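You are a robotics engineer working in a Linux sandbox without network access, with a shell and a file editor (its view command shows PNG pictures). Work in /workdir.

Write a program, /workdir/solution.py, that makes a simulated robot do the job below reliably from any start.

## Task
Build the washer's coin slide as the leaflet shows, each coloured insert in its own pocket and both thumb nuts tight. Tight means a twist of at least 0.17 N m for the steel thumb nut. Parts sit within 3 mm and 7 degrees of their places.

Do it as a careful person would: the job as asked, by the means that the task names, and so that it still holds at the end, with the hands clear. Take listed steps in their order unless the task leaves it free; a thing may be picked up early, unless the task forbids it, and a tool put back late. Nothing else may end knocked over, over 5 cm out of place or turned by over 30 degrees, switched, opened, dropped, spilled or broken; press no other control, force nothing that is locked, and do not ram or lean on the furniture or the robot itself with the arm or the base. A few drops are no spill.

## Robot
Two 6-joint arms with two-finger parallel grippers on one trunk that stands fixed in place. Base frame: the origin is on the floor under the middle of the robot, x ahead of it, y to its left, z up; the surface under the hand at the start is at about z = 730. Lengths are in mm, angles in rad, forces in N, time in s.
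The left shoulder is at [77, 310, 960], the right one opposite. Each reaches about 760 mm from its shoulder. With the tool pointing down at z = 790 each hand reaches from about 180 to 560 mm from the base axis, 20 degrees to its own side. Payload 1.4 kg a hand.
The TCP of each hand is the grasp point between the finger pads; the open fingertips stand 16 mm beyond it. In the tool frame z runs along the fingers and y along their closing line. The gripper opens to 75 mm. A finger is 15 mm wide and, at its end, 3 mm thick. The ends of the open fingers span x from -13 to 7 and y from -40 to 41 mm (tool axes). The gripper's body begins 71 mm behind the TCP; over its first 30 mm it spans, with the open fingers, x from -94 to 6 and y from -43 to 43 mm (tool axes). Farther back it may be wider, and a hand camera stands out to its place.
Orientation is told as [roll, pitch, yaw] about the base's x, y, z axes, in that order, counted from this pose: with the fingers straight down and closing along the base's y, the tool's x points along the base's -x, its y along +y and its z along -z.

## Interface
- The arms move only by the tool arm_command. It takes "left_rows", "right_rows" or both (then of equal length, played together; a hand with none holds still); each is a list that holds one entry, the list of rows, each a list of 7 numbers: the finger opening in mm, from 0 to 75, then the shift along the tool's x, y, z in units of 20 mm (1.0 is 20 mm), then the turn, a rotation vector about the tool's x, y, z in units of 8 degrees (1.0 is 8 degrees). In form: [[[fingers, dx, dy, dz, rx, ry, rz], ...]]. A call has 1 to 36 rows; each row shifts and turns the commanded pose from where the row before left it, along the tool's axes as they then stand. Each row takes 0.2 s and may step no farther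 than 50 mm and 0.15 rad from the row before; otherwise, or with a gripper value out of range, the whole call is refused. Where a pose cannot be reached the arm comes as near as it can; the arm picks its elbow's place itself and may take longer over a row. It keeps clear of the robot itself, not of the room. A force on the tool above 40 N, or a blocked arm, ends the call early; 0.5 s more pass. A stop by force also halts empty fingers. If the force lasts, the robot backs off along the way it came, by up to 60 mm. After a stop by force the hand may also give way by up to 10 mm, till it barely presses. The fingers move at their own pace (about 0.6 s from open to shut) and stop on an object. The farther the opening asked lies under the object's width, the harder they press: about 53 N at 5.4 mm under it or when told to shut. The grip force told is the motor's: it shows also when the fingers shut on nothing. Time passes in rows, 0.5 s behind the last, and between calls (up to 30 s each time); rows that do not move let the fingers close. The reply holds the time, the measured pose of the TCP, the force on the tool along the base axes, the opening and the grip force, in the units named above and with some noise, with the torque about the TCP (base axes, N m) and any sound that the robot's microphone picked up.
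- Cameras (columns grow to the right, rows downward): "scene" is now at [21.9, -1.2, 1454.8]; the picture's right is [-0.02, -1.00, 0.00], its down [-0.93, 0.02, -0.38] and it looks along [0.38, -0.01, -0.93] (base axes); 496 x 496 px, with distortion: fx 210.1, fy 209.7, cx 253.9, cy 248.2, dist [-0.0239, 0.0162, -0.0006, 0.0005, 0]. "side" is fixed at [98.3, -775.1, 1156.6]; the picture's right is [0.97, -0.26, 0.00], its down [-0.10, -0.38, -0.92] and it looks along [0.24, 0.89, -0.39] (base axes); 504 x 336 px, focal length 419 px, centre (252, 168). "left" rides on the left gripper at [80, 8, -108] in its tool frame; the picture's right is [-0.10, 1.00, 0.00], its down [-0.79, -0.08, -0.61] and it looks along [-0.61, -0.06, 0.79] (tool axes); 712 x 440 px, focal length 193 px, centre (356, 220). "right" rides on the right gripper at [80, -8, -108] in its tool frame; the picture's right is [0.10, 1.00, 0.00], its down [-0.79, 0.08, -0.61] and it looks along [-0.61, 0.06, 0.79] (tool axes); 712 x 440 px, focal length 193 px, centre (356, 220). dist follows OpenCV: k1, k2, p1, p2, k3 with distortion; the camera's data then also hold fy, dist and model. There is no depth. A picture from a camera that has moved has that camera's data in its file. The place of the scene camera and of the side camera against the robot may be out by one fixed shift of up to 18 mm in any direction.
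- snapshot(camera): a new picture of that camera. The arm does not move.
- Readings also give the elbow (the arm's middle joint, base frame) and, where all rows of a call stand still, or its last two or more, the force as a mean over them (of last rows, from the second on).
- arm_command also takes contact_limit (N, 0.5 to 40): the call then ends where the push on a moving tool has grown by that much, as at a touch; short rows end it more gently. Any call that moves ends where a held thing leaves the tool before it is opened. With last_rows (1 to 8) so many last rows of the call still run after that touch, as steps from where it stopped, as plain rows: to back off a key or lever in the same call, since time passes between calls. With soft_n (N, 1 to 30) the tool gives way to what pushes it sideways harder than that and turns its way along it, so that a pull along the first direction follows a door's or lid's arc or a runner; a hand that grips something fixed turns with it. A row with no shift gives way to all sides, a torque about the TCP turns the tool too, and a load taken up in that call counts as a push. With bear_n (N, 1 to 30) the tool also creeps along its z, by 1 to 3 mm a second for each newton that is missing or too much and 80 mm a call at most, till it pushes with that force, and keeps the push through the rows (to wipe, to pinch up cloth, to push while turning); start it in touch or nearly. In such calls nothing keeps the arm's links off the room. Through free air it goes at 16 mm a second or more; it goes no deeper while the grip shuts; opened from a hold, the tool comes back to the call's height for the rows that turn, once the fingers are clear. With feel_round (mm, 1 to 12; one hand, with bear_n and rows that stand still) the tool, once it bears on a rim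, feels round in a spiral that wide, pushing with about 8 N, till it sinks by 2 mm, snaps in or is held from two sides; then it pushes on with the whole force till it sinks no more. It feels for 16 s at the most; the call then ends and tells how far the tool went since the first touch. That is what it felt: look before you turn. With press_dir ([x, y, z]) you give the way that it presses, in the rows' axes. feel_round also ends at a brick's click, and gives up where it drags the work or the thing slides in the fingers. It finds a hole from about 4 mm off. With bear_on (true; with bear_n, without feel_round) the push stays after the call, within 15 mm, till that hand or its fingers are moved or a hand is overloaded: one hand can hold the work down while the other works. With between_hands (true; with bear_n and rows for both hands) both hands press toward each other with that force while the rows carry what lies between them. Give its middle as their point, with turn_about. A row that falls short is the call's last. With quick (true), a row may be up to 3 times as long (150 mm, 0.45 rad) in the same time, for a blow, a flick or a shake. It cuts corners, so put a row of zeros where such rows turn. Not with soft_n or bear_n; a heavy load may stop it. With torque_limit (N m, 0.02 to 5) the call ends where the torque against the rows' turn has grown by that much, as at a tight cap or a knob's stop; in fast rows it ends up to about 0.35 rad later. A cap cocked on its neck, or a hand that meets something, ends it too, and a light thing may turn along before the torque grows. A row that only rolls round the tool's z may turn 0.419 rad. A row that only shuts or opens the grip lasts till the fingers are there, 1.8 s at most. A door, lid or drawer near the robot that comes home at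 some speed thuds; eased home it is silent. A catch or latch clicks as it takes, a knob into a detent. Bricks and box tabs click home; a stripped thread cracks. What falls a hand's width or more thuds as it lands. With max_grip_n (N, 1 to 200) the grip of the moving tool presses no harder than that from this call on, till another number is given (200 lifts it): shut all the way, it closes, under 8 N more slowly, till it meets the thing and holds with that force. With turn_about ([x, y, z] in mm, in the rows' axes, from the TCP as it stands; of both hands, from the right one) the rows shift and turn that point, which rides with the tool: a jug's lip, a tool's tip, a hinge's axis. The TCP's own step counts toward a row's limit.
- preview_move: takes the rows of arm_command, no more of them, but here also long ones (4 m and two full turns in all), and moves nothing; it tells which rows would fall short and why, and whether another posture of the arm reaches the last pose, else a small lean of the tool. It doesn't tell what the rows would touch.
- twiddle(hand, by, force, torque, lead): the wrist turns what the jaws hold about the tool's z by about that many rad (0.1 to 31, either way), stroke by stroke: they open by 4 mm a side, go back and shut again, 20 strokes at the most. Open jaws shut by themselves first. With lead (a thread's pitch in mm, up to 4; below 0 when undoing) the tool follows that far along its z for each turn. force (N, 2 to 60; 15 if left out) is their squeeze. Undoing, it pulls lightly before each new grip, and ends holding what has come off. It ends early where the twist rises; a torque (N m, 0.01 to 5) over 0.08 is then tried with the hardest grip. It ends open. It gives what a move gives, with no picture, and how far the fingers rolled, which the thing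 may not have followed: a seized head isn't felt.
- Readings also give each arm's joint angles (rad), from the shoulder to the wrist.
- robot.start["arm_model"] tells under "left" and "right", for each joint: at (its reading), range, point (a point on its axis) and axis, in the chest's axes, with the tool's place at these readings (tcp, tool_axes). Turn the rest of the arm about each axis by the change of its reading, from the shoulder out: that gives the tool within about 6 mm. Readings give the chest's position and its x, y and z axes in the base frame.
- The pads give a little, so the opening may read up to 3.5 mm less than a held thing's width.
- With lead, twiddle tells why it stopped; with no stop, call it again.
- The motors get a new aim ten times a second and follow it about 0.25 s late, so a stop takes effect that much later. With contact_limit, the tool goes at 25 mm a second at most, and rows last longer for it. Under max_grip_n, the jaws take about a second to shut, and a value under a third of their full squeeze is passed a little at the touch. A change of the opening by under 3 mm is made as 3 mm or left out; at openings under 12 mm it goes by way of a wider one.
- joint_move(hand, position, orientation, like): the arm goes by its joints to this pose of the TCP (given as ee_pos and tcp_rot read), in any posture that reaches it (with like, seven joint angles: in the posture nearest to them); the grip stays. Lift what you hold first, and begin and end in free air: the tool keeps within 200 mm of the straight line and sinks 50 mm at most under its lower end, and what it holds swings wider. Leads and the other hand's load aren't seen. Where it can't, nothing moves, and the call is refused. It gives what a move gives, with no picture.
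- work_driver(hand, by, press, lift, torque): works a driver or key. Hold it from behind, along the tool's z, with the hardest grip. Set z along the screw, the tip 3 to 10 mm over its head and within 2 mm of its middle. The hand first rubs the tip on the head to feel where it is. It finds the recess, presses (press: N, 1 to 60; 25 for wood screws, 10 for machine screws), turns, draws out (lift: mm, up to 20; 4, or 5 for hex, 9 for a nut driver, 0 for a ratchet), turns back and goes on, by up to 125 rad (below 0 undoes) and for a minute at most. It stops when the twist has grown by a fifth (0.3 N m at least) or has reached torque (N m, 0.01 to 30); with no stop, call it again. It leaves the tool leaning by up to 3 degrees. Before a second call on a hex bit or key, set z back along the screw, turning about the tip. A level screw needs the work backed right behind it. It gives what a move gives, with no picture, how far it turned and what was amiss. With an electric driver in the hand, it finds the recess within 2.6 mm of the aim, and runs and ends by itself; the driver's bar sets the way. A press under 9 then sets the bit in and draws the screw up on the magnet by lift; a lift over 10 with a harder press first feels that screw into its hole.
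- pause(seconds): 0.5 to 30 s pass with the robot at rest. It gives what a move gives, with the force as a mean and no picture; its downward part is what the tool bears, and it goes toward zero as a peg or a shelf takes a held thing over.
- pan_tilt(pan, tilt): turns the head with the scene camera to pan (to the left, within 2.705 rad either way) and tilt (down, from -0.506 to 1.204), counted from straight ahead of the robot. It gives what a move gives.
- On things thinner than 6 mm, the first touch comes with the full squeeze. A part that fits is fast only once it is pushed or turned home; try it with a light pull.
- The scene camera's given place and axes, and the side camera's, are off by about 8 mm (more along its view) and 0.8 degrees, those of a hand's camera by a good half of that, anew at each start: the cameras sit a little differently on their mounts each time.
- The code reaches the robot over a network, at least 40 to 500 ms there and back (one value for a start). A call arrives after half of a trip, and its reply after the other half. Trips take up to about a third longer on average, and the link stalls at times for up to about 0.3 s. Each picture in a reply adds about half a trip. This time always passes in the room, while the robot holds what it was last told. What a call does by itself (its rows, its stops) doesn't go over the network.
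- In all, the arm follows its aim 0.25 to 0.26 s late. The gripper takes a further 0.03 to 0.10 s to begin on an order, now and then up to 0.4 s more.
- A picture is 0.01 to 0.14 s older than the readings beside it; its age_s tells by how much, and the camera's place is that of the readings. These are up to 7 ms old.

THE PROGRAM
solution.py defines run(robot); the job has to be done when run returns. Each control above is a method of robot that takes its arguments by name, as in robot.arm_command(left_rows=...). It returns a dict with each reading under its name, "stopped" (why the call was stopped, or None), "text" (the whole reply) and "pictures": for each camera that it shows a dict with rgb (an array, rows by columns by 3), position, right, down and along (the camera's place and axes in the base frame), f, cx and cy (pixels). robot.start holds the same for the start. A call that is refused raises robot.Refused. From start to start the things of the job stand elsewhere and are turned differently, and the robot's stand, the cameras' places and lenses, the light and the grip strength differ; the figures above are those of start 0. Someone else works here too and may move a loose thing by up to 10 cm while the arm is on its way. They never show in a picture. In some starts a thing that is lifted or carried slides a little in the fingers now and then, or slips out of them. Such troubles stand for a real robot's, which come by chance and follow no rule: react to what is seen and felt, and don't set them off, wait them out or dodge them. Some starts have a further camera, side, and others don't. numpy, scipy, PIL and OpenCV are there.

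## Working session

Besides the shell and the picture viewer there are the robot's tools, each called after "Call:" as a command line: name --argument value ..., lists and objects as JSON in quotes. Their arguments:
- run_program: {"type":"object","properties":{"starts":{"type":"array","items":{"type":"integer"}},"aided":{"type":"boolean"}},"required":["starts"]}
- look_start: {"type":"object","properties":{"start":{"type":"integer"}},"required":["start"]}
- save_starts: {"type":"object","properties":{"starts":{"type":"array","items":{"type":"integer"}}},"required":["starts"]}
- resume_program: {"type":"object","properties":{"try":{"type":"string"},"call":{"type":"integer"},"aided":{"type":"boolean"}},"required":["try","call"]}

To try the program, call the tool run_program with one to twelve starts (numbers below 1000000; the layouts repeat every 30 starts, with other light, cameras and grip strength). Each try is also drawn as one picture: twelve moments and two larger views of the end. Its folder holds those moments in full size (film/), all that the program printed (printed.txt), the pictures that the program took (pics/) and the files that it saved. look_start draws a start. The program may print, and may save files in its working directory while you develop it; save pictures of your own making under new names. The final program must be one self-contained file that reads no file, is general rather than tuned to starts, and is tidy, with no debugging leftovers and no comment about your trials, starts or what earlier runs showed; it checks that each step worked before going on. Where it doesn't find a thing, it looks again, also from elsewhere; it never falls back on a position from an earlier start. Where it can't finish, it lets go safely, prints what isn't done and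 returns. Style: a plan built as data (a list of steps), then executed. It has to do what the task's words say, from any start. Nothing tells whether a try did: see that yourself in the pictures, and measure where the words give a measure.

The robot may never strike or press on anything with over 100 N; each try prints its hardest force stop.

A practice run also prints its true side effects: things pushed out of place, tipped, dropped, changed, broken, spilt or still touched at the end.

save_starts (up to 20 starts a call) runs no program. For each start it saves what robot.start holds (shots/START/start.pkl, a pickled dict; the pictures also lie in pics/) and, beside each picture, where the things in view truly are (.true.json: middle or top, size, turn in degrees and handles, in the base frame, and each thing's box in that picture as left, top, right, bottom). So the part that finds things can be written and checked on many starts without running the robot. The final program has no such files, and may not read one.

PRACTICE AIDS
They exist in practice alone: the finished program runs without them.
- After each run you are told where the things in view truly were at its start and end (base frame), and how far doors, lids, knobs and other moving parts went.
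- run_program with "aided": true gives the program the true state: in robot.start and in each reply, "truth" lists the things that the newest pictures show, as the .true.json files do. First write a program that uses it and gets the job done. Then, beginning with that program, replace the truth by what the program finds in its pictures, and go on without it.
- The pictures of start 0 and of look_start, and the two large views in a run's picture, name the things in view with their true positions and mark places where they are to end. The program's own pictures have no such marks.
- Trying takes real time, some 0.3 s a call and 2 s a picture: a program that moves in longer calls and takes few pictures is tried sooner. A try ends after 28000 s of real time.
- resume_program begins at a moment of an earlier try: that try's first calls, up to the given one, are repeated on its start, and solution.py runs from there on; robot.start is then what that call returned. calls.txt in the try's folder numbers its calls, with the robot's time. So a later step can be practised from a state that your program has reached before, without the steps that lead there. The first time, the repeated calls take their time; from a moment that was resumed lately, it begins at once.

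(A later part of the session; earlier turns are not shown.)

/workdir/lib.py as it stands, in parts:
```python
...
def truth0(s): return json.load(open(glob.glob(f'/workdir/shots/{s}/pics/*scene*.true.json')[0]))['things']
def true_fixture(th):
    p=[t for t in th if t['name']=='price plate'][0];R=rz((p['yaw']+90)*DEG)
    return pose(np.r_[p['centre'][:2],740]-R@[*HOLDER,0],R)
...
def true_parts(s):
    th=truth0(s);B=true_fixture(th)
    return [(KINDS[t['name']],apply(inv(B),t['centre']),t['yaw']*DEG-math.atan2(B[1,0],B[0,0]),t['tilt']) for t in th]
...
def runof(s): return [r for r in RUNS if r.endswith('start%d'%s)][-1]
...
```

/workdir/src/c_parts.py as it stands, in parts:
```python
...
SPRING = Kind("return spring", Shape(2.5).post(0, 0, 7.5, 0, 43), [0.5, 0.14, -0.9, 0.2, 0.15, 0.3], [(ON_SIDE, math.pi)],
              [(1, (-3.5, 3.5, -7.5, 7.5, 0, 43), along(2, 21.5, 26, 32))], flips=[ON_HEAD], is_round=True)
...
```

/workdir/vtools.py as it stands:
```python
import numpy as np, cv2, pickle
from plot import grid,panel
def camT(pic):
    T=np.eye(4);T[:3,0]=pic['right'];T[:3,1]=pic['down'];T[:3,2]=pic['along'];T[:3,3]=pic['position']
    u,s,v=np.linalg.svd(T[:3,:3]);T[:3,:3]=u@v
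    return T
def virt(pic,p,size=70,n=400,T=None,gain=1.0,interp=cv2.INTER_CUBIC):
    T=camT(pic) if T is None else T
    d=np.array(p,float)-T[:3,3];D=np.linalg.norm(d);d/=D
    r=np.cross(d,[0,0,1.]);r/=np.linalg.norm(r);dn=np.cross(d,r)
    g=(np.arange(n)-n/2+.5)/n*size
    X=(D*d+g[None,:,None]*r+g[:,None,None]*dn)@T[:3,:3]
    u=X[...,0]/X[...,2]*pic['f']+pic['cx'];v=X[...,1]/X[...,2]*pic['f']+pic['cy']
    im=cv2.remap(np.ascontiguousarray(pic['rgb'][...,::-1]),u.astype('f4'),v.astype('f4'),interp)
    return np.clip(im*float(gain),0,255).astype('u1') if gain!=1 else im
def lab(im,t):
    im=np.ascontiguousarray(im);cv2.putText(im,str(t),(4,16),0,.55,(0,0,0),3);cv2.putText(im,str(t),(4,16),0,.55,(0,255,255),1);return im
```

```bash
cd /workdir && cat src/i_plan.py src/j_work.py src/k_steps.py src/x_dev.py exp_a.py
```

```text
# ---------------------------------------------------------------- planning how to hold a part

PAD = np.array([[x, 0, z] for x, z in product(np.arange(-20, 6, 1.5), np.arange(15.3, -5, -1.5))
                if x > np.interp(-z, -FINGER[:, 0], FINGER[:, 1])])
TIP = 16.0
NARROW_GAP, WIDE_GAP = 3.2, 6.5
REGRASP_COST = 3.0


def spun_level(kind, T):
    """A round part's pose, spun about its own axis till its y axis is level."""
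    return T @ pose(turn=rz(math.atan2(T[2, 1], T[2, 0]))) if kind.is_round and abs(T[2, 2]) < 0.995 else T


def posture_costs(arm, tools):
    """How awkward each of the tool poses is for an arm; infinite where it can't get there."""
    q, room = arm.model.reach(tools)
    room = np.min([room, arm.model.reach(pose(40 * UP) @ tools)[1] + 0.04, 1.4 - q[:, 0], 2.97 - q[:, 2]], 0)
    return np.where(room > 0.07, (np.maximum(0.42 - room, 0) / 0.25) ** 2, np.inf)


class Grasps:
    """The ways to hold a kind of part, as poses of the tool in the part's frame."""

    def __init__(self, kind):
        self.kind, found = kind, {}
        for axis, block, aims in kind.grips:
            low, high = np.reshape(block, (3, 2)).T
            width, y = high[axis] - low[axis], np.eye(3)[axis]
            body = gripper_points(width + 1)[:, :3]
            for sign, angle, depth, k in product((1, -1), np.arange(48) * 7.5 * DEG, (0, 2, 4, 6.5), range(len(aims))):
                turn = np.column_stack([sign * np.cross(y, np.roll(y, 1)), sign * y, np.roll(y, 1)]) @ ry(angle)
                G = pose(aims[k] + (depth - TIP) * turn[:, 2], turn)
                area = 2.25 * np.all((apply(G, PAD) > low) & (apply(G, PAD) < high), 1).sum()
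                key = min(np.round(kind.symmetries @ G + 1e-4, 1).reshape(-1, 16).tolist())
                if area > 25 and not kind.shape.holds(apply(G, body), 1).any():
                    found.setdefault(tuple(key), (G, width, 50 / area + 0.15 * k + 0.5 * (depth < 3 and kind.is_round)))
        self.poses, self.widths, self.costs = (np.array(x) for x in zip(*found.values()))
        self.variants = (kind.symmetries[:, None] @ self.poses).astype(np.float32)

    def costs_at(self, T, arms, terrain):
        """For each arm and grasp of a part at T: the cost, the symmetry to use and the gap to open beside the part."""
        tools = (T.astype(np.float32) @ self.variants).reshape(-1, 4, 4)
        widths = np.tile(self.widths, len(self.variants))
        costs, gaps = np.full((len(arms), len(tools)), np.inf, np.float32), np.full(len(tools), NARROW_GAP)
        for width in np.unique(self.widths):
            k = np.flatnonzero((widths == width) & (tools[:, 2, 2] < -0.2) & (np.abs(tools[:, 2, 1]) < 0.55))
            k = k[terrain.depth(tools[k], gripper_points(width)[::9]) < 0]
            postures = np.array([posture_costs(arm, tools[k]) for arm in arms])
            k, postures = k[postures.min(0) < 9], postures[:, postures.min(0) < 9]
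            tight = np.maximum(*(terrain.depth(tools[k], gripper_points(width + 2 * gap)) for gap in (0.5, NARROW_GAP)))
            cramped = [terrain.depth(tools[k], gripper_points(width + 2 * gap), 1) > 0 for gap in (NARROW_GAP, WIDE_GAP)]
            gaps[k] = np.where(cramped[1], NARROW_GAP, WIDE_GAP)
            lean = 1.2 * (1 + tools[k, 2, 2]) + 6 * tools[k, 2, 1] ** 2
            costs[:, k] = np.where(tight < 0, postures + lean + 0.35 * (np.sum(cramped, 0) + np.maximum(tight + 2, 0)),
                                   np.inf)
        costs, gaps = costs.reshape(len(arms), len(self.variants), -1), gaps.reshape(len(self.variants), -1)
        return costs.min(1), costs.argmin(1), np.take_along_axis(gaps, costs.argmin(1), 0)


grasps_of = lru_cache(maxsize=None)(Grasps)


def free_places(kind, terrain, count):
    """Poses in which a part can be set down on the bare board, well clear of other things."""
    ground = raised(np.array(list(product(np.arange(-205, 90, 17), np.arange(-330, 290, 17)))), 0)
    places = []
    for rest, headings in kind.rests:
        for heading in np.arange(16 if headings else 1) * math.pi / 8:
            T = pose(turn=rz(heading) @ rest) @ pose(-kind.middle)
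            T[2, 3] -= apply(T, kind.points)[:, 2].min()
            under = cells(apply(T, kind.points[::3]) + ground[:, None])
            free = (terrain.levels[2][under].max(1) < 0.1) & (terrain.supports[under].min(1) > -0.1)
            places += [spun_level(kind, pose(point) @ T) for point in ground[free]]
    return [places[k] for k in np.random.default_rng(0).permutation(len(places))[:count]]


class Move:
    """One pick and place: which arm, how it holds the part, and where it lets go of it."""

    def __init__(self, arm, grasp, width, gaps, target, final, cost):
        self.arm, self.grasp, self.width, self.gaps = arm, grasp, width, gaps
        self.target, self.final, self.cost = target, final, cost


def plan_move(part, goals, arms, terrain):
    """The first move of the cheapest way to bring a part to one of the (pose, cost) goals, or None.

    Where no one grasp serves at both ends, the way leads over places on the board."""
    kind, grasps = part.kind, grasps_of(part.kind)
    start = spun_level(kind, part.T)
    picking, symmetry, gap = grasps.costs_at(start, arms, terrain)
    targets = [T for T, _ in goals]
    tables = [grasps.costs_at(T, arms, terrain) for T in targets]
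    onward = np.array([table[0] + cost for table, (_, cost) in zip(tables, goals)])
    if np.isfinite(picking.min()) and (picking + grasps.costs + onward).min() > onward.min() + picking.min() + REGRASP_COST:
        targets += free_places(kind, terrain, 350)
        tables += [grasps.costs_at(T, arms, terrain) for T in targets[len(goals):]]
        handling = np.array([table[0] for table in tables])[len(goals):]
        for _ in range(3):
            rest_of_way = (handling + grasps.costs + onward.min(0)).min((1, 2), keepdims=True, initial=np.inf)
            onward = np.concatenate([onward[:len(goals)], handling + rest_of_way + REGRASP_COST])
    totals = picking + grasps.costs + onward
    t, a, g = np.unravel_index(totals.argmin(), totals.shape)
    if np.isfinite(totals[t, a, g]):
        grasp = inv(part.T) @ start @ kind.symmetries[symmetry[a, g]] @ grasps.poses[g]
        target = targets[t] @ kind.symmetries[tables[t][1][a, g]] @ grasps.poses[g] @ inv(grasp)
        return Move(arms[a], grasp, grasps.widths[g], (gap[a, g], tables[t][2][a, g]), target, t < len(goals),
                    totals[t, a, g])


# ---------------------------------------------------------------- handling parts

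class Mishap(Exception):
    """A part is not where it was thought to be."""


def doubts(turn, shifts, turns):
    """The covariance of a twist, given as spreads along the axes of a frame."""
    frame = np.kron(np.eye(2), turn)
    return frame @ np.diag(np.r_[shifts, turns] ** 2) @ frame.T


def between_pads(kind, T, grasp, tool):
    """The pose that a part at T takes as the fingers close on it."""
    normal = grasp[:3, 1]
    pivot = apply(T, kind.middle - normal * ((kind.middle - grasp[:3, 3]) @ normal))
    shift = tool[:3, 1] * ((tool[:3, 3] - pivot) @ tool[:3, 1])
    return nudged(T, np.r_[shift, np.cross(T[:3, :3] @ normal, tool[:3, 1])], pivot)


def note(*words):
    pass


class Builder(Bench):
    """Picks parts up and puts them down, with the hand's camera watching each stage."""

    def look(self, arm):
        picture = arm.snapshot()
        self.localise(arm, picture)
        arm.model.trust(picture)
        return picture

    def closeup(self, part, pictures, colour_weight=0.0):
        """Colour counts for little here, as the gripper's shadow falls on the part."""
        return Closeup(part.kind, pictures, part.middle(), 14, self.bodies(part), self.terrain(part), colour_weight)

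    def inspect(self, part):
        """Looks at a part from near by and from several sides."""
        point, kind = part.middle(), part.kind
        arm = self.arms[int(apply(self.arms[0].model.board, point)[1] < 0)]
        points = point + np.array([[x, y, 4] for x, y in circle(0, 0, 0.6 * kind.radius, 4)])
        self.parts.remove(part)
        self.obstacles.append(part.body())
        pictures = self.survey(arm, points, [], 3, 20 + 0.8 * kind.radius + max(point[2], 10))
        self.obstacles.pop()
        closeup = self.closeup(part, pictures, 0.1)
        found = max(closeup.rest(closeup.home_in(part.T, 2.0)), closeup.search(), key=lambda p: p.fit)
        found = closeup.either_way(found)
        note("inspect", kind.name, part.fit, found.fit, found.middle() - part.middle(), part.T[2, :3], found.T[2, :3], pictures, found)
        if found.fit < 0.17:
            raise Mishap
        found.inspected = True
        self.parts.append(found)
        return found

    def refit(self, part, picture, spread):
        """Brings a resting part's pose in line with a new picture."""
        closeup = self.closeup(part, [picture])
        doubt = part.doubt + doubts(np.eye(3), [spread, spread, 0.3 * spread], np.array([0.2, 0.2, 0.7]) * spread / part.kind.radius)
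        found = closeup.align(part.T, doubt, 1.7 * spread)
        note("refit", part.kind.name, found.fit, found.middle() - part.middle(), [picture], found)
        if found.fit < 0.2:
            raise Mishap
        part.T, part.doubt = found.T, found.doubt

    def pick(self, part, move):
        arm, kind, gap = move.arm, part.kind, move.gaps[0]
        self.use(arm)
        arm.opening = min(move.width + 2 * gap, FULL_OPENING)
        terrain, tool = self.terrain(), part.T @ move.grasp
        rise = max(terrain.depth(tool[None], gripper_points(round(arm.opening)), 2)[0], 0) + 7
        arm.travel(pose((rise + 8) * UP) @ tool, terrain, 7)
        across = np.abs(tool[:3, 1])
        tolerances = np.r_[1.3 + across[:2] * (gap - NARROW_GAP) / 4, 2.5, 0.03, 0.03, 0.03]
        self.refit(part, self.look(arm), 1.5)
        note("over", arm.miss(pose((rise + 8) * UP) @ part.T @ move.grasp, TIP * UP))
        arm.line(pose(rise * UP) @ part.T @ move.grasp)
        arm.settle(pose(rise * UP) @ part.T @ move.grasp, TIP * UP, tolerances, 3)
        arm.line(pose(UP) @ part.T @ move.grasp, 6.0)
        tolerances[2] = 1.3
        for _ in range(4):
            self.refit(part, self.look(arm), 0.7)
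            note("at", arm.miss(part.T @ move.grasp, TIP * UP))
            if np.abs(arm.miss(part.T @ move.grasp, TIP * UP) / tolerances).max() < 1.3:
                break
            arm.settle(part.T @ move.grasp, TIP * UP, tolerances, 2)
        arm.grip(0, max_grip_n=30)
        note("width", arm.width, move.width, arm.reply[arm.hand + "_grip_force"])
        if not -4.5 < arm.width - move.width < 2:
            raise Mishap
        part.resting, arm.held = False, part
        part.in_view = inv(arm.tool() @ arm.model.mount) @ between_pads(kind, part.T, move.grasp, arm.tool())
        picture = self.look(arm)
        part.T = between_pads(kind, part.T, move.grasp, arm.tool())
        level = np.array([UP, arm.tool()[:3, 1], np.cross(UP, arm.tool()[:3, 1])]).T
        found = self.closeup(part, [picture]).align(part.T, doubts(level, [0.3, 0.4, 1.2], [0.006, 0.02, 0.006]))
        note("closed", found.fit, (found.middle() - part.middle()) @ level, twist_between(found.T, part.T, part.middle())[3:] @ level, [picture], found)
        part.in_view = inv(picture.pose) @ found.T
        arm.load = kind.weight, apply(arm.carried(), kind.middle)
        arm.line(pose((rise + 12) * UP) @ arm.tool(), 9.0, False)

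    def check_hold(self, arm, picture):
        """Sees whether the held part still sits in the fingers as it did."""
        part, axes = arm.held, arm.tool()[:3, :3]
        part.T = picture.pose @ part.in_view
        closeup = self.closeup(part, [picture])
        steady = closeup.align(part.T, doubts(axes, [0.15, 0.1, 0.15], [0.002, 0.004, 0.002]), 1.2)
        loose = closeup.align(part.T, doubts(axes, [2, 0.3, 2], [0.006, 0.08, 0.006]), 2.4)
        note("hold", steady.fit, loose.fit, (steady.middle() - part.middle()) @ axes, (loose.middle() - part.middle()) @ axes, twist_between(loose.T, part.T, part.middle())[3:] @ axes, [picture], steady)
        if loose.fit > 1.25 * steady.fit + 0.03:
            part.T, part.in_view = loose.T, inv(picture.pose) @ loose.T

    def put(self, part, move, step):
        arm, kind = move.arm, part.kind
        terrain = self.terrain()
        seat, entry = (move.target, 0.0)
        if move.final:
            seat = pose((step.goal[2, 3] + (step.goal[:3, :3] @ kind.middle)[2] - apply(move.target, kind.middle)[2]) * UP) @ move.target
            entry = step.entry
        depth = move.target[2, 3] - seat[2, 3]
        lowest = kind.middle + seat[2, :3] * (apply(seat, kind.points)[:, 2].min() - apply(seat, kind.middle)[2])

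        def tool(height):
            return pose(height * UP) @ seat @ inv(arm.carried())

        def miss(height):
            return arm.miss(tool(height), apply(arm.carried(), lowest))

        arm.travel(tool(entry + 25), terrain, 7)
        self.check_hold(arm, self.look(arm))
        note("arrive", miss(entry + 25))
        arm.line(tool(entry + 6), 6.0)
        tolerances = np.array([0.5, 0.5, 1.5, 0.02, 0.02, 0.02]) * (1 if move.final else 3)
        for attempt in range(8):
            for _ in range(5):
                self.check_hold(arm, self.look(arm))
                note("hover", miss(entry + 4))
                if np.abs(miss(entry + 4) / tolerances).max() < 1.3:
                    break
                arm.settle(tool(entry + 4), apply(arm.carried(), lowest), tolerances, 3)
            arm.nudge(tool(max(entry - 7, depth - 1.5)), apply(arm.carried(), lowest), tolerances, False)
            self.check_hold(arm, self.look(arm))
            note("down", miss(entry))
            if miss(entry)[2] > min(3, entry - depth - 1):
                break
            arm.nudge(tool(entry + 4), apply(arm.carried(), lowest), tolerances, False)
        if entry - 7 > depth:
            arm.line(tool(depth - 1), 5.0, False)
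            self.check_hold(arm, self.look(arm))
            note("seated", miss(depth))
        arm.grip(min(move.width + 2 * move.gaps[1], FULL_OPENING))
        arm.held, arm.load, part.resting, part.T = None, NO_LOAD, True, seat
        part.doubt = doubts(np.eye(3), [1, 1, 1], [0.02] * 3)
        arm.line(pose((entry - depth + 30) * UP) @ arm.tool(), 8.0, False)
        self.refit(part, self.look(arm), 1.0)
        note("placed", twist_between(part.T, seat, part.middle()))

    def carry_out(self, step):
        for _ in range(6):
            loose = [part for part in self.parts if part.kind is step.kind and not part.built_in]
            part = min(loose, key=lambda p: -abs(p.T[2, 2]) - p.fit)
            if not part.inspected and (part.fit < 0.33 or part.T[2, 2] < 0.99):
                part = self.inspect(part)
            move = plan_move(part, step.goals(), self.arms, self.terrain(part))
            if move is None:
                raise Unfinished("no way to take the " + step.kind.name)
            note("MOVE", part.kind.name, move.arm.hand, part.middle(), move.final, move.cost, move.width, (part.T @ move.grasp)[2, :3], (move.target @ move.grasp)[2, :3])
            self.use(move.arm)
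            move.arm.recommand()
            self.pick(part, move)
            self.put(part, move, step)
            if move.final:
                part.built_in = True
                return


# ---------------------------------------------------------------- the job, as the leaflet shows it

class Step:
    """A part and its place. It meets its seat when it is entry mm above it, and may be let go of up to drop mm above."""

    def __init__(self, kind, place, entry, drop, turn=rz(-QUARTER)):
        self.kind, self.entry, self.drop = kind, entry, drop
        self.goal = pose(place, turn)

    def goals(self):
        return [(pose(height * UP) @ spun_level(self.kind, self.goal), height / 8)
                for height in np.linspace(0, self.drop, 4 if self.drop else 1)]


CARRIER_Y, POCKET_Z = -56.5, 23.7
POCKETS = [(19, -7, BLACK), (19, -53, YELLOW), (0, -7, BLUE), (0, -53, GREEN), (-19, -7, YELLOW), (-19, -53, BLACK)]
PLAN = [Step(ROLLER, (x, y, FLOOR_Z), 25, 15) for x, y in PINS]
PLAN += [Step(CARRIER, (0, CARRIER_Y, FLOOR_Z), 18, 5.5),
         Step(RATCHET, (0, CARRIER_Y + 41, POCKET_Z), 10, 4)]
PLAN += [Step(SPRING, (x, 69 + 21.5, FLOOR_Z + 7.5), 13, 3, rx(QUARTER)) for x in (19.1, -19.1)]
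PLAN += [Step(kind, (x, CARRIER_Y + y, POCKET_Z), 10, 4) for x, y, kind in POCKETS]
PLAN += [Step(COVER, (0, 26, PILLAR_TOP), 17, 0)]
PLAN += [Step(NUT, (x, y, STUD_TOP - 1), 1, 0) for x, y in STUDS]
PLAN += [Step(PLATE, (0, 39.1, PILLAR_TOP + 6), 20, 8)]


import pickle, time
class Spy:
    """dev: wraps the robot and logs calls"""
    def __init__(s,r): s._r=r; s.start=r.start; s.Refused=r.Refused; s.calls=[]; s.truth=r.start.get('truth'); s.arms={}
    def __getattr__(s,n):
        f=getattr(s._r,n)
        def g(**kw):
            t=time.time(); r=f(**kw)
            if isinstance(r,dict):
                s.calls.append((n,kw,{k:v for k,v in r.items() if k not in('pictures','truth')},time.time()-t))
                if r.get('truth'): s.truth=r['truth']
                if r.get('stopped') or any('out of reach' in k for k in r): print('STOP',len(s.calls),n,r.get('stopped'),[(k,v) for k,v in r.items() if 'out of reach' in k])
            return r
        return g
MOVES=[]
_send=Arm.send
def send(self,commands,**o):
    q0=self.q.copy();c0=self.command.copy();r=_send(self,commands,**o)
    MOVES.append(dict(hand=self.hand,q0=q0,c0=c0,cs=np.array(commands),q=self.q.copy(),ok=r,t=self.reply['t'],load=self.load,rd=self.reading.copy()));return r
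Arm.send=send
NOTES=[];TILES=[];SPY=[]
def _zoomed(pic,bodies,p,size,n=200):
    T=pic.pose;d=np.array(p,float)-T[:3,3];D=np.linalg.norm(d);d/=D;r=unit(np.cross(d,[0,0,1.]));dn=np.cross(d,r)
    g=(np.arange(n)-n/2+.5)/n*size;X=T[:3,3]+D*d+g[None,:,None]*r+g[:,None,None]*dn
    im=np.ascontiguousarray(pick(pic.rgb,pic.project(X),cv2.INTER_CUBIC)[...,::-1])
    for k,(s,F) in enumerate(bodies):
        Y=apply(F,Outline(pic,s,F,[b for j,b in enumerate(bodies) if j!=k]).rows[:,:3])-T[:3,3]
        for a,b in np.c_[Y@r,Y@dn]/np.maximum(Y@d,1)[:,None]*D/size*n+n/2-.5:
            if 0<a<n and 0<b<n: cv2.circle(im,(int(a*8),int(b*8)),6,((255,0,255),(0,255,0))[k],-1,cv2.LINE_AA,3)
    return im
def _fmt(x):
    if isinstance(x,np.ndarray) and x.shape==(6,): return '[%.1f %.1f %.1f|%.1f %.1f %.1f]'%(*x[:3],*x[3:]/DEG)
    if isinstance(x,np.ndarray): return '['+' '.join(('%.2f' if np.abs(x).max()<9 else '%.0f')%v for v in x.ravel())+']'
    if isinstance(x,(float,np.floating)): return '%.2f'%x
    return str(x)
def note(*w):
    w=list(w);extra=''
    if isinstance(w[-1],Part):
        part=w.pop();pics=w.pop()
        for p in pics:
            im=_zoomed(p,[part.body(),(FIXTURE,HOME)],part.middle(),part.kind.radius*2.2+30)
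            cv2.putText(im,'%d %s'%(p.number,w[0]),(3,13),0,.45,(0,0,0),3);cv2.putText(im,'%d %s'%(p.number,w[0]),(3,13),0,.45,(0,255,255),1)
            TILES.append((p.number,w[0],im));extra+=' #%d(%.2f)'%(p.number,getattr(p,'fit',0))
            SEEN.append((w[0],p,part.kind.name,part.T.copy()))
    NOTES.append('%d '%len(SPY[0].calls)+' '.join(_fmt(x) for x in w)+extra)
SEEN=[]
def dump(b):
    open('notes.txt','w').write('\n'.join(NOTES)+'\n')
    pics={p.number:p for _,p,_,_ in SEEN};pics.update({p.number:p for p in b.pictures})
    for p in pics.values(): p.__dict__.pop('hues',None);p.thin_edges=None
    def slim(p):
        d=dict(p.__dict__);d['rgb']=cv2.imencode('.png',p.rgb)[1];d['free']=cv2.imencode('.png',p.free)[1];return d
    pickle.dump(dict(tiles=TILES,moves=MOVES,models=[a.model.__dict__ for a in b.arms],seen=[(w,p.number,k,T) for w,p,k,T in SEEN],pics={n:slim(p) for n,p in pics.items()},survey=[p.number for p in b.pictures],
        parts=[(p.kind.name,p.T,p.fit,p.built_in) for p in b.parts],obstacles=[T for _,T in b.obstacles],printed=b.printed,calls=[(n,r) for n,_,r,_ in SPY[0].calls]),open('log.pkl','wb'))

WANT=[COVER,CARRIER,PLATE,BLUE,GREEN,SPRING,SPRING,YELLOW,YELLOW,RATCHET,BLACK,BLACK]+[ROLLER]*4+[NUT,NUT]
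def run(robot):
    import traceback
    robot=Spy(robot);SPY.append(robot);t0=time.process_time();t1=time.time()
    b=Builder(robot)
    try:
        note('missing',[k.name for k in b.explore(WANT)])
        for step in PLAN[:4]: b.carry_out(step)
        b.park(b.active)
    except Exception: note(traceback.format_exc()[-600:]);print(NOTES[-1])
    dump(b)
    print('cpu',round(time.process_time()-t0),'real',round(time.time()-t1))
```

```bash
cd /workdir; ls runs; ls v | head -50; cat lib.py tiles.py; ls runs/019*; ls shots | head -40; ls shots/0 shots/0/pics
```

```text
004_start0
005_start0
005_start1
005_start2
005_start3
006_start0
007_start0
008_start0
008_start12
008_start21
008_start5
009_start1
009_start2
009_start3
009_start4
010_start6
011_start6
012_start6
013_start10
013_start7
013_start8
013_start9
014_start1
014_start3
014_start5
014_start8
015_start2
015_start8
016_start2
016_start8
017_start0
017_start10
017_start11
017_start12
017_start13
017_start14
017_start15
017_start2
017_start4
017_start6
017_start7
017_start9
018_start2
018_start6
019_start2
019_start6
a.png
b.png
c.png
m0.png
m1.png
m2.png
m3.png
m4.png
import glob,pickle,json,time,sys,os
for f in sorted(glob.glob('/workdir/src/[a-w]_*.py')): exec(compile(open(f).read(),f,'exec'))
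from vtools import lab,grid,panel
np.set_printoptions(precision=2,suppress=True,linewidth=200)
def truth0(s): return json.load(open(glob.glob(f'/workdir/shots/{s}/pics/*scene*.true.json')[0]))['things']
def true_fixture(th):
    p=[t for t in th if t['name']=='price plate'][0];R=rz((p['yaw']+90)*DEG)
    return pose(np.r_[p['centre'][:2],740]-R@[*HOLDER,0],R)
def zoomed(pic,bodies,p,size,n=400,gain=1.,cols=((255,0,255),(0,255,0),(255,255,0),(0,0,255))):
    T=pic.pose;d=np.array(p,float)-T[:3,3];D=np.linalg.norm(d);d/=D;r=unit(np.cross(d,[0,0,1.]));dn=np.cross(d,r)
    g=(np.arange(n)-n/2+.5)/n*size;X=T[:3,3]+D*d+g[None,:,None]*r+g[:,None,None]*dn
    im=np.ascontiguousarray(np.clip(pick(pic.rgb,pic.project(X),cv2.INTER_CUBIC)[...,::-1]*gain,0,255).astype('u1'))
    for k,(s,F) in enumerate(bodies):
        Y=apply(F,Outline(pic,s,F,[b for j,b in enumerate(bodies) if j!=k]).rows[:,:3])-T[:3,3]
        for a,b in np.c_[Y@r,Y@dn]/np.maximum(Y@d,1)[:,None]*D/size*n+n/2-.5:
            if 0<a<n and 0<b<n: cv2.circle(im,(int(a*8),int(b*8)),8,cols[k%len(cols)],-1,cv2.LINE_AA,3)
    return im
def whole(pic,bodies,s=1.):
    im=np.ascontiguousarray(pic.rgb[...,::-1]).copy();im[pic.free==0]=im[pic.free==0]//2+60;im=cv2.resize(im,None,fx=s,fy=s,interpolation=cv2.INTER_CUBIC)
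    for sh,F in bodies:
        for a,b in (pic.project(apply(F,Outline(pic,sh,F).rows[:,:3]))+.5)*s-.5: cv2.circle(im,(int(a*8),int(b*8)),4,(255,0,255),-1,cv2.LINE_AA,3)
    return im
def load_pics(d):
    out={}
    for h,v in d['pics'].items():
        out[h]=[]
        for x in v: p=Picture.__new__(Picture);p.__dict__.update(x);p.thin_edges=None;out[h].append(p)
    return out
def load_bench(run):
    d=pickle.load(open(f'/workdir/runs/{run}/log.pkl','rb'));b=Bench.__new__(Bench);b.parts=[];b.obstacles=UNEXPLORED;b.active=None;b.pictures=[];b.arms=[]
    for x in d['pics']: p=Picture.__new__(Picture);p.__dict__.update(x);b.pictures.append(p)
    for x in d['models']:
        m=Calibration.__new__(Calibration);m.__dict__.update(x);a=Arm.__new__(Arm);a.model=m;a.hand=m.hand;a.load=NO_LOAD;a.held=None;a.usual_fit=.6;m.local=HOME;a.q=np.array([.3,0,1.7,1.2,1.5,0]);b.arms.append(a)
    return b
def prep(b):
    for k,p in enumerate(b.pictures):
        p.wood=np.zeros(3);p.__dict__.pop('tints',None);p.number=getattr(p,'number',k)
    pts=spots(BOARD,12,0);pts=pts[~inside(pts,PLINTH,-10)]
    for a in b.arms:
        P=[p for p in b.pictures if p.hand==a.hand]
        if isinstance(a.model.sightings,list):
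            old=a.model.sightings;a.model.sightings={p.number:x for p in P for x in old if x[0] is p.stance}
        w=np.median(np.vstack([p.tints(p.project(pts)[p.shows(p.project(pts))]) for p in P]),0)
        for p in P: p.wood=w
        a.wood=w
    return b
KINDS={'coin carrier':CARRIER,'guide roller':ROLLER,'return spring':SPRING,'ratchet bar':RATCHET,'yellow coin insert':YELLOW,'black blank insert':BLACK,'blue coin insert':BLUE,'green coin insert':GREEN,'chute cover':COVER,'price plate':PLATE}
def true_parts(s):
    th=truth0(s);B=true_fixture(th)
    return [(KINDS[t['name']],apply(inv(B),t['centre']),t['yaw']*DEG-math.atan2(B[1,0],B[0,0]),t['tilt']) for t in th]
def grid(ims,n,f):
    h=max(i.shape[0] for i in ims);w=max(i.shape[1] for i in ims);g=np.zeros((h*((len(ims)+n-1)//n),w*min(n,len(ims)),3),'u1')
    for k,i in enumerate(ims): g[k//n*h:k//n*h+i.shape[0],k%n*w:k%n*w+i.shape[1]]=i
    cv2.imwrite(f,g)
def ready(run):
    """bench with second-pass poses, leaflet; cached"""
    b=prep(load_bench(run));f=f'/workdir/runs/{run}/ready.pkl'
    if os.path.exists(f):
        d=pickle.load(open(f,'rb'))
        for p,T in zip(b.pictures,d['poses']): p.pose=T
        for a,m in zip(b.arms,d['models']): a.model.__dict__.update(m)
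    else:
        for a in b.arms:
            for p in b.pictures:
                if p.hand==a.hand: b.localise(a,p)
        d=dict(poses=[p.pose for p in b.pictures],L=locate_leaflet(b.pictures),models=[a.model.__dict__ for a in b.arms]);pickle.dump(d,open(f,'wb'))
    for p in b.pictures: p.__dict__.pop('hues',None)
    b.obstacles=[(LEAFLET,d['L'])];b.printed=[raised(rectangle(*l[:4]),l[4]) for l in LABELS]+[apply(d['L'],LEAFLET.solids[0][1]),apply(inv(b.arms[0].model.board),DECK.solids[0][1]),raised(rectangle(-600,TABLE[0],-900,900),TABLE_Z)];b.L=d['L']
    return b
RUNS=sorted([os.path.basename(r) for r in glob.glob('/workdir/runs/014_*')+glob.glob('/workdir/runs/017_*')+glob.glob('/workdir/runs/018_*')+glob.glob('/workdir/runs/019_*')],key=lambda r:int(r.split('start')[1]))
def pmap(f,xs):
    from multiprocessing import Pool
    cv2.setNumThreads(1)
    with Pool(2) as P: return P.map(f,xs,1)
BYNAME={k.name:k for k in list(KINDS.values())+[NUT]}
def with_found(run):
    b=ready(run);b.parts=[Part(BYNAME[n],T,None,f) for n,T,f,_ in pickle.load(open(f'/workdir/runs/{run}/found.pkl','rb'))['parts']];return b
def runof(s): return [r for r in RUNS if r.endswith('start%d'%s)][-1]
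RUNS=[r for r in RUNS if r[:3] in('014','017')]
def load_log(run):
    d=pickle.load(open(f'/workdir/runs/{run}/log.pkl','rb'));P={}
    for n,x in d['pics'].items():
        p=Picture.__new__(Picture);p.__dict__.update(x);p.rgb=cv2.imdecode(x['rgb'],-1);p.free=cv2.imdecode(x['free'],-1);P[n]=p
    d['P']=P;return d
import sys,pickle,cv2,numpy as np
# tiles.py RUN first last [words]
d=pickle.load(open(f'/workdir/runs/{sys.argv[1]}/log.pkl','rb'));a,b=map(int,sys.argv[2:4]);w=sys.argv[4:]
ims=[im for n,k,im in d['tiles'] if a<=n<=b and (not w or k in w)][:40];n=8
g=np.zeros((200*((len(ims)+n-1)//n),200*min(n,len(ims)),3),'u1')
for k,i in enumerate(ims): g[k//n*200:k//n*200+200,k%n*200:k%n*200+200]=i
cv2.imwrite('/workdir/v/a.png',g)
runs/019_start2:
calls.txt
film
film.png
log.pkl
notes.txt
pics
printed.txt
solution.py

runs/019_start6:
calls.txt
film
film.png
log.pkl
notes.txt
pics
printed.txt
solution.py
0
1
10
11
12
13
14
15
16
17
18
19
2
20
21
22
23
24
25
26
27
28
29
3
4
5
6
7
8
9
shots/0:
pics
start.pkl

shots/0/pics:
000_left.json
000_left.png
000_left.true.json
000_right.json
000_right.png
000_right.true.json
000_scene.json
000_scene.png
000_scene.true.json
000_side.json
000_side.png
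000_side.true.json
```

View /workdir/start0/pics/000_side.png

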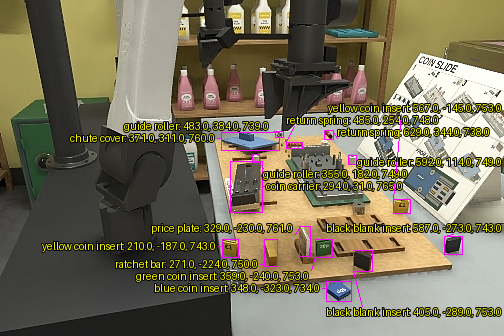

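```bash
cd /workdir && cat > t35.py <<'E'
from lib import *
for s in range(30):
    B=true_fixture(truth0(s));t=''
    try:
        P=pickle.load(open(f'/workdir/runs/{runof(s)}/found.pkl','rb'))['parts']
        t=' '.join('(%.0f %.0f %.0f up%.2f f%.2f)'%(*T[:3,3],T[2,2],f) for n,T,f,_ in P if 'nut' in n)
    except Exception as e: pass
    odd=[(k.name.split()[0],round(tl)) for k,c,y,tl in true_parts(s) if tl>5 and k is not SPRING]
    print(s,B[:2,3].round(),round(math.degrees(math.atan2(B[1,0],B[0,0]))),t,odd)
print(truth0(0)[:2])
E
python t35.py; cat runs/019_start2/notes.txt | head -40; tail -5 runs/019_start2/calls.txt
```

```text
0 [480.  46.] -6 (25 -165 -0 up1.00 f0.51) (-245 -328 2 up0.00 f0.20) [('coin', 10), ('guide', 90), ('black', 90), ('blue', 90), ('chute', 7)]
1 [498.  99.] 7 (-184 -217 -0 up1.00 f0.50) [('guide', 90), ('ratchet', 21), ('yellow', 90), ('yellow', 90)]
2 [457. -18.] 0 (100 -318 -0 up1.00 f0.42) (75 -221 -0 up1.00 f0.40) []
3 [537.  -0.] -2 (-174 -205 -0 up1.00 f0.53) (64 -266 -0 up1.00 f0.44) []
4 [557.  67.] 2 (-220 -350 -0 up1.00 f0.45) [('black', 90), ('chute', 7)]
5 [549.  79.] -2 (-98 -195 -0 up1.00 f0.42) (-247 -139 10 up-0.96 f0.20) [('guide', 90), ('ratchet', 90)]
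6 [555.  19.] 4 (-160 -351 -0 up1.00 f0.47) (-61 -359 -5 up0.68 f0.44) []
7 [465.  41.] -3 (-92 -112 -0 up1.00 f0.50) (-226 -159 -0 up1.00 f0.48) [('guide', 90), ('guide', 90), ('ratchet', 90), ('chute', 7)]
8 [560. 121.] 0 (-169 -251 -0 up1.00 f0.49) (19 -171 -0 up1.00 f0.41) [('guide', 90), ('ratchet', 18), ('chute', 13)]
9 [417.  -9.] 2 (-135 -236 -0 up1.00 f0.42) (-58 -372 2 up-0.00 f0.19) [('guide', 90), ('chute', 7)]
10 [541.  97.] -1 (-220 -317 -0 up1.00 f0.54) (97 -191 -0 up1.00 f0.49) [('blue', 90), ('yellow', 90)]
11 [520.  79.] 2 (40 -166 -0 up1.00 f0.43) (-244 -187 -10 up1.00 f0.40) [('coin', 9), ('guide', 90), ('ratchet', 90), ('blue', 90), ('black', 90)]
12 [394.  75.] -1 (79 -271 -0 up1.00 f0.51) (-93 6 -0 up1.00 f0.52) [('guide', 90), ('guide', 90), ('ratchet', 19), ('yellow', 90)]
13 [567. -28.] -4 (77 -322 -0 up1.00 f0.43) (-182 -360 -5 up0.69 f0.38) [('coin', 9), ('guide', 90), ('chute', 8)]
14 [530.  96.] -1 (67 -223 -1 up1.00 f0.43) (-107 -226 -0 up1.00 f0.41) [('yellow', 90)]
15 [460.  88.] -1 (100 -234 -0 up1.00 f0.40) (-240 -236 -9 up0.97 f0.36) [('yellow', 90)]
16 [550. 105.] -2  [('guide', 90), ('black', 90)]
17 [419. -84.] -6  [('guide', 90), ('ratchet', 90), ('chute', 7)]
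18 [398.   2.] 4  [('ratchet', 180), ('yellow', 90)]
19 [573. -28.] 1  [('chute', 7)]
20 [552.  10.] 1  [('chute', 7)]
21 [578.  85.] -6  [('guide', 90), ('guide', 90), ('ratchet', 180), ('chute', 7)]
22 [568.  97.] 5  [('green', 90), ('chute', 7)]
23 [480. 188.] 7  [('guide', 90), ('ratchet', 90), ('chute', 11)]
24 [523. -10.] -1  [('guide', 90), ('black', 90)]
25 [499.  -7.] -4  [('ratchet', 90)]
26 [432.  35.] 0  []
27 [428. -49.] -5  [('coin', 9), ('ratchet', 23), ('chute', 7)]
28 [420. 154.] 0  [('ratchet', 90), ('black', 90)]
29 [530.  75.] -4  [('guide', 90), ('yellow', 90), ('chute', 7)]
[{'name': 'coin carrier', 'centre': [294.0, 31.0, 765.0], 'size': [202.0, 58.0, 34.0], 'yaw': -107.0, 'tilt': 10, 'foot_top_z': [740.0, 790.0], 'box': [212, 238, 271, 269]}, {'name': 'guide roller', 'centre': [592.0, 114.0, 749.0], 'size': [18.0, 18.0, 18.0], 'yaw': 54.0, 'tilt': 0, 'foot_top_z': [740.0, 758.0], 'box': [220, 184, 224, 190]}]
54 missing []
54 MOVE guide roller left [10 162 9] True 0.64 18.00 [-0.26 -0.00 -0.97] [-0.26 0.00 -0.97]
58 refit guide roller 0.55 [-0.30 -0.18 -0.05] #30(0.67)
58 over [-4.7 0.6 -1.9|0.3 0.7 -1.4]
61 refit guide roller 0.52 [0.18 -0.15 0.03] #31(0.62)
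61 at [-0.7 0.6 1.3|0.4 0.2 -0.0]
62 width 17.00 18.00 26.40
63 closed 0.38 [0.01 -0.01 -0.06] [0.00 -0.00 -0.00] #32(0.60)
66 hold 0.38 0.39 [-0.08 0.00 -0.05] [-0.50 0.02 0.14] [0.00 0.01 -0.00] #33(0.68)
66 arrive [-1.2 1.2 -2.6|0.2 0.2 1.3]
68 hold 0.26 0.28 [-0.09 0.00 -0.06] [-0.49 0.01 0.07] [-0.00 0.01 0.00] #34(0.67)
68 hover [1.1 -1.5 0.5|-0.4 -0.1 -0.2]
72 hold 0.26 0.31 [-0.07 0.00 -0.05] [-0.50 0.01 -0.03] [-0.00 0.02 0.00] #35(0.67)
72 hover [0.1 0.7 -0.5|0.2 0.1 1.0]
76 hold 0.31 0.34 [-0.09 0.00 -0.06] [-0.46 0.02 0.01] [-0.00 0.01 0.00] #36(0.67)
76 hover [-0.4 -0.1 -0.1|-0.1 0.1 -0.3]
78 hold 0.23 0.29 [-0.08 -0.00 -0.05] [-0.40 0.03 -0.19] [-0.00 0.01 -0.00] #37(0.68)
78 down [0.1 -0.1 6.4|-0.3 -0.4 -0.0]
80 hold 0.17 0.33 [0.01 -0.00 0.01] [-0.24 -0.01 -0.05] [0.00 0.04 -0.00] #38(0.63)
80 seated [-0.2 -0.3 -0.4|-2.5 -0.7 -0.0]
83 refit guide roller 0.44 [0.47 -0.56 0.32] #39(0.70)
83 placed [0.5 -0.6 0.3|0.2 -0.0 0.0]
83 MOVE guide roller left [42 295 9] True 1.36 18.00 [-0.50 -0.00 -0.87] [-0.50 -0.00 -0.87]
86 refit guide roller 0.51 [0.03 0.04 0.04] #40(0.69)
86 over [-1.9 0.8 -0.7|0.3 1.3 -0.9]
89 refit guide roller 0.48 [-0.13 0.11 0.03] #41(0.66)
89 at [-2.1 1.2 -2.5|0.7 0.2 -0.4]
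91 refit guide roller 0.43 [-0.04 -0.16 -0.00] #42(0.65)
91 at [-1.0 -0.9 -0.6|0.3 -0.3 -0.4]
92 width 17.00 18.00 26.50
93 closed 0.32 [0.06 -0.01 -0.27] [-0.00 -0.00 0.00] #43(0.62)
96 hold 0.44 0.50 [-0.09 0.01 -0.05] [-0.30 0.04 -0.21] [-0.00 0.02 0.00] #44(0.72)
96 arrive [2.0 -1.3 4.5|-0.0 -0.3 1.0]
98 hold 0.35 0.40 [-0.05 0.00 -0.03] [-0.20 0.06 -0.39] [-0.00 0.01 0.00] #45(0.74)
98 hover [-1.5 -0.6 -1.0|-0.1 0.5 -0.1]
102 hold 0.39 0.45 [-0.07 0.01 -0.04] [-0.35 0.06 -0.33] [-0.00 0.00 0.00] #46(0.74)
102 hover [0.1 0.1 0.2|0.1 -0.1 -0.4]
104 hold 0.38 0.36 [-0.07 0.00 -0.05] [-0.44 0.03 0.05] [-0.00 -0.01 0.00] #47(0.71)
104 down [0.3 0.2 7.7|-0.0 -0.3 0.1]
106 hold 0.22 0.23 [-0.00 0.00 -0.00] [-0.11 0.04 0.07] [0.00 -0.00 -0.00] #48(0.67)
152 288.7 s snapshot
153 290.0 s arm_command
154 292.6 s arm_command
155 292.7 s snapshot
156 299.1 s arm_command
```

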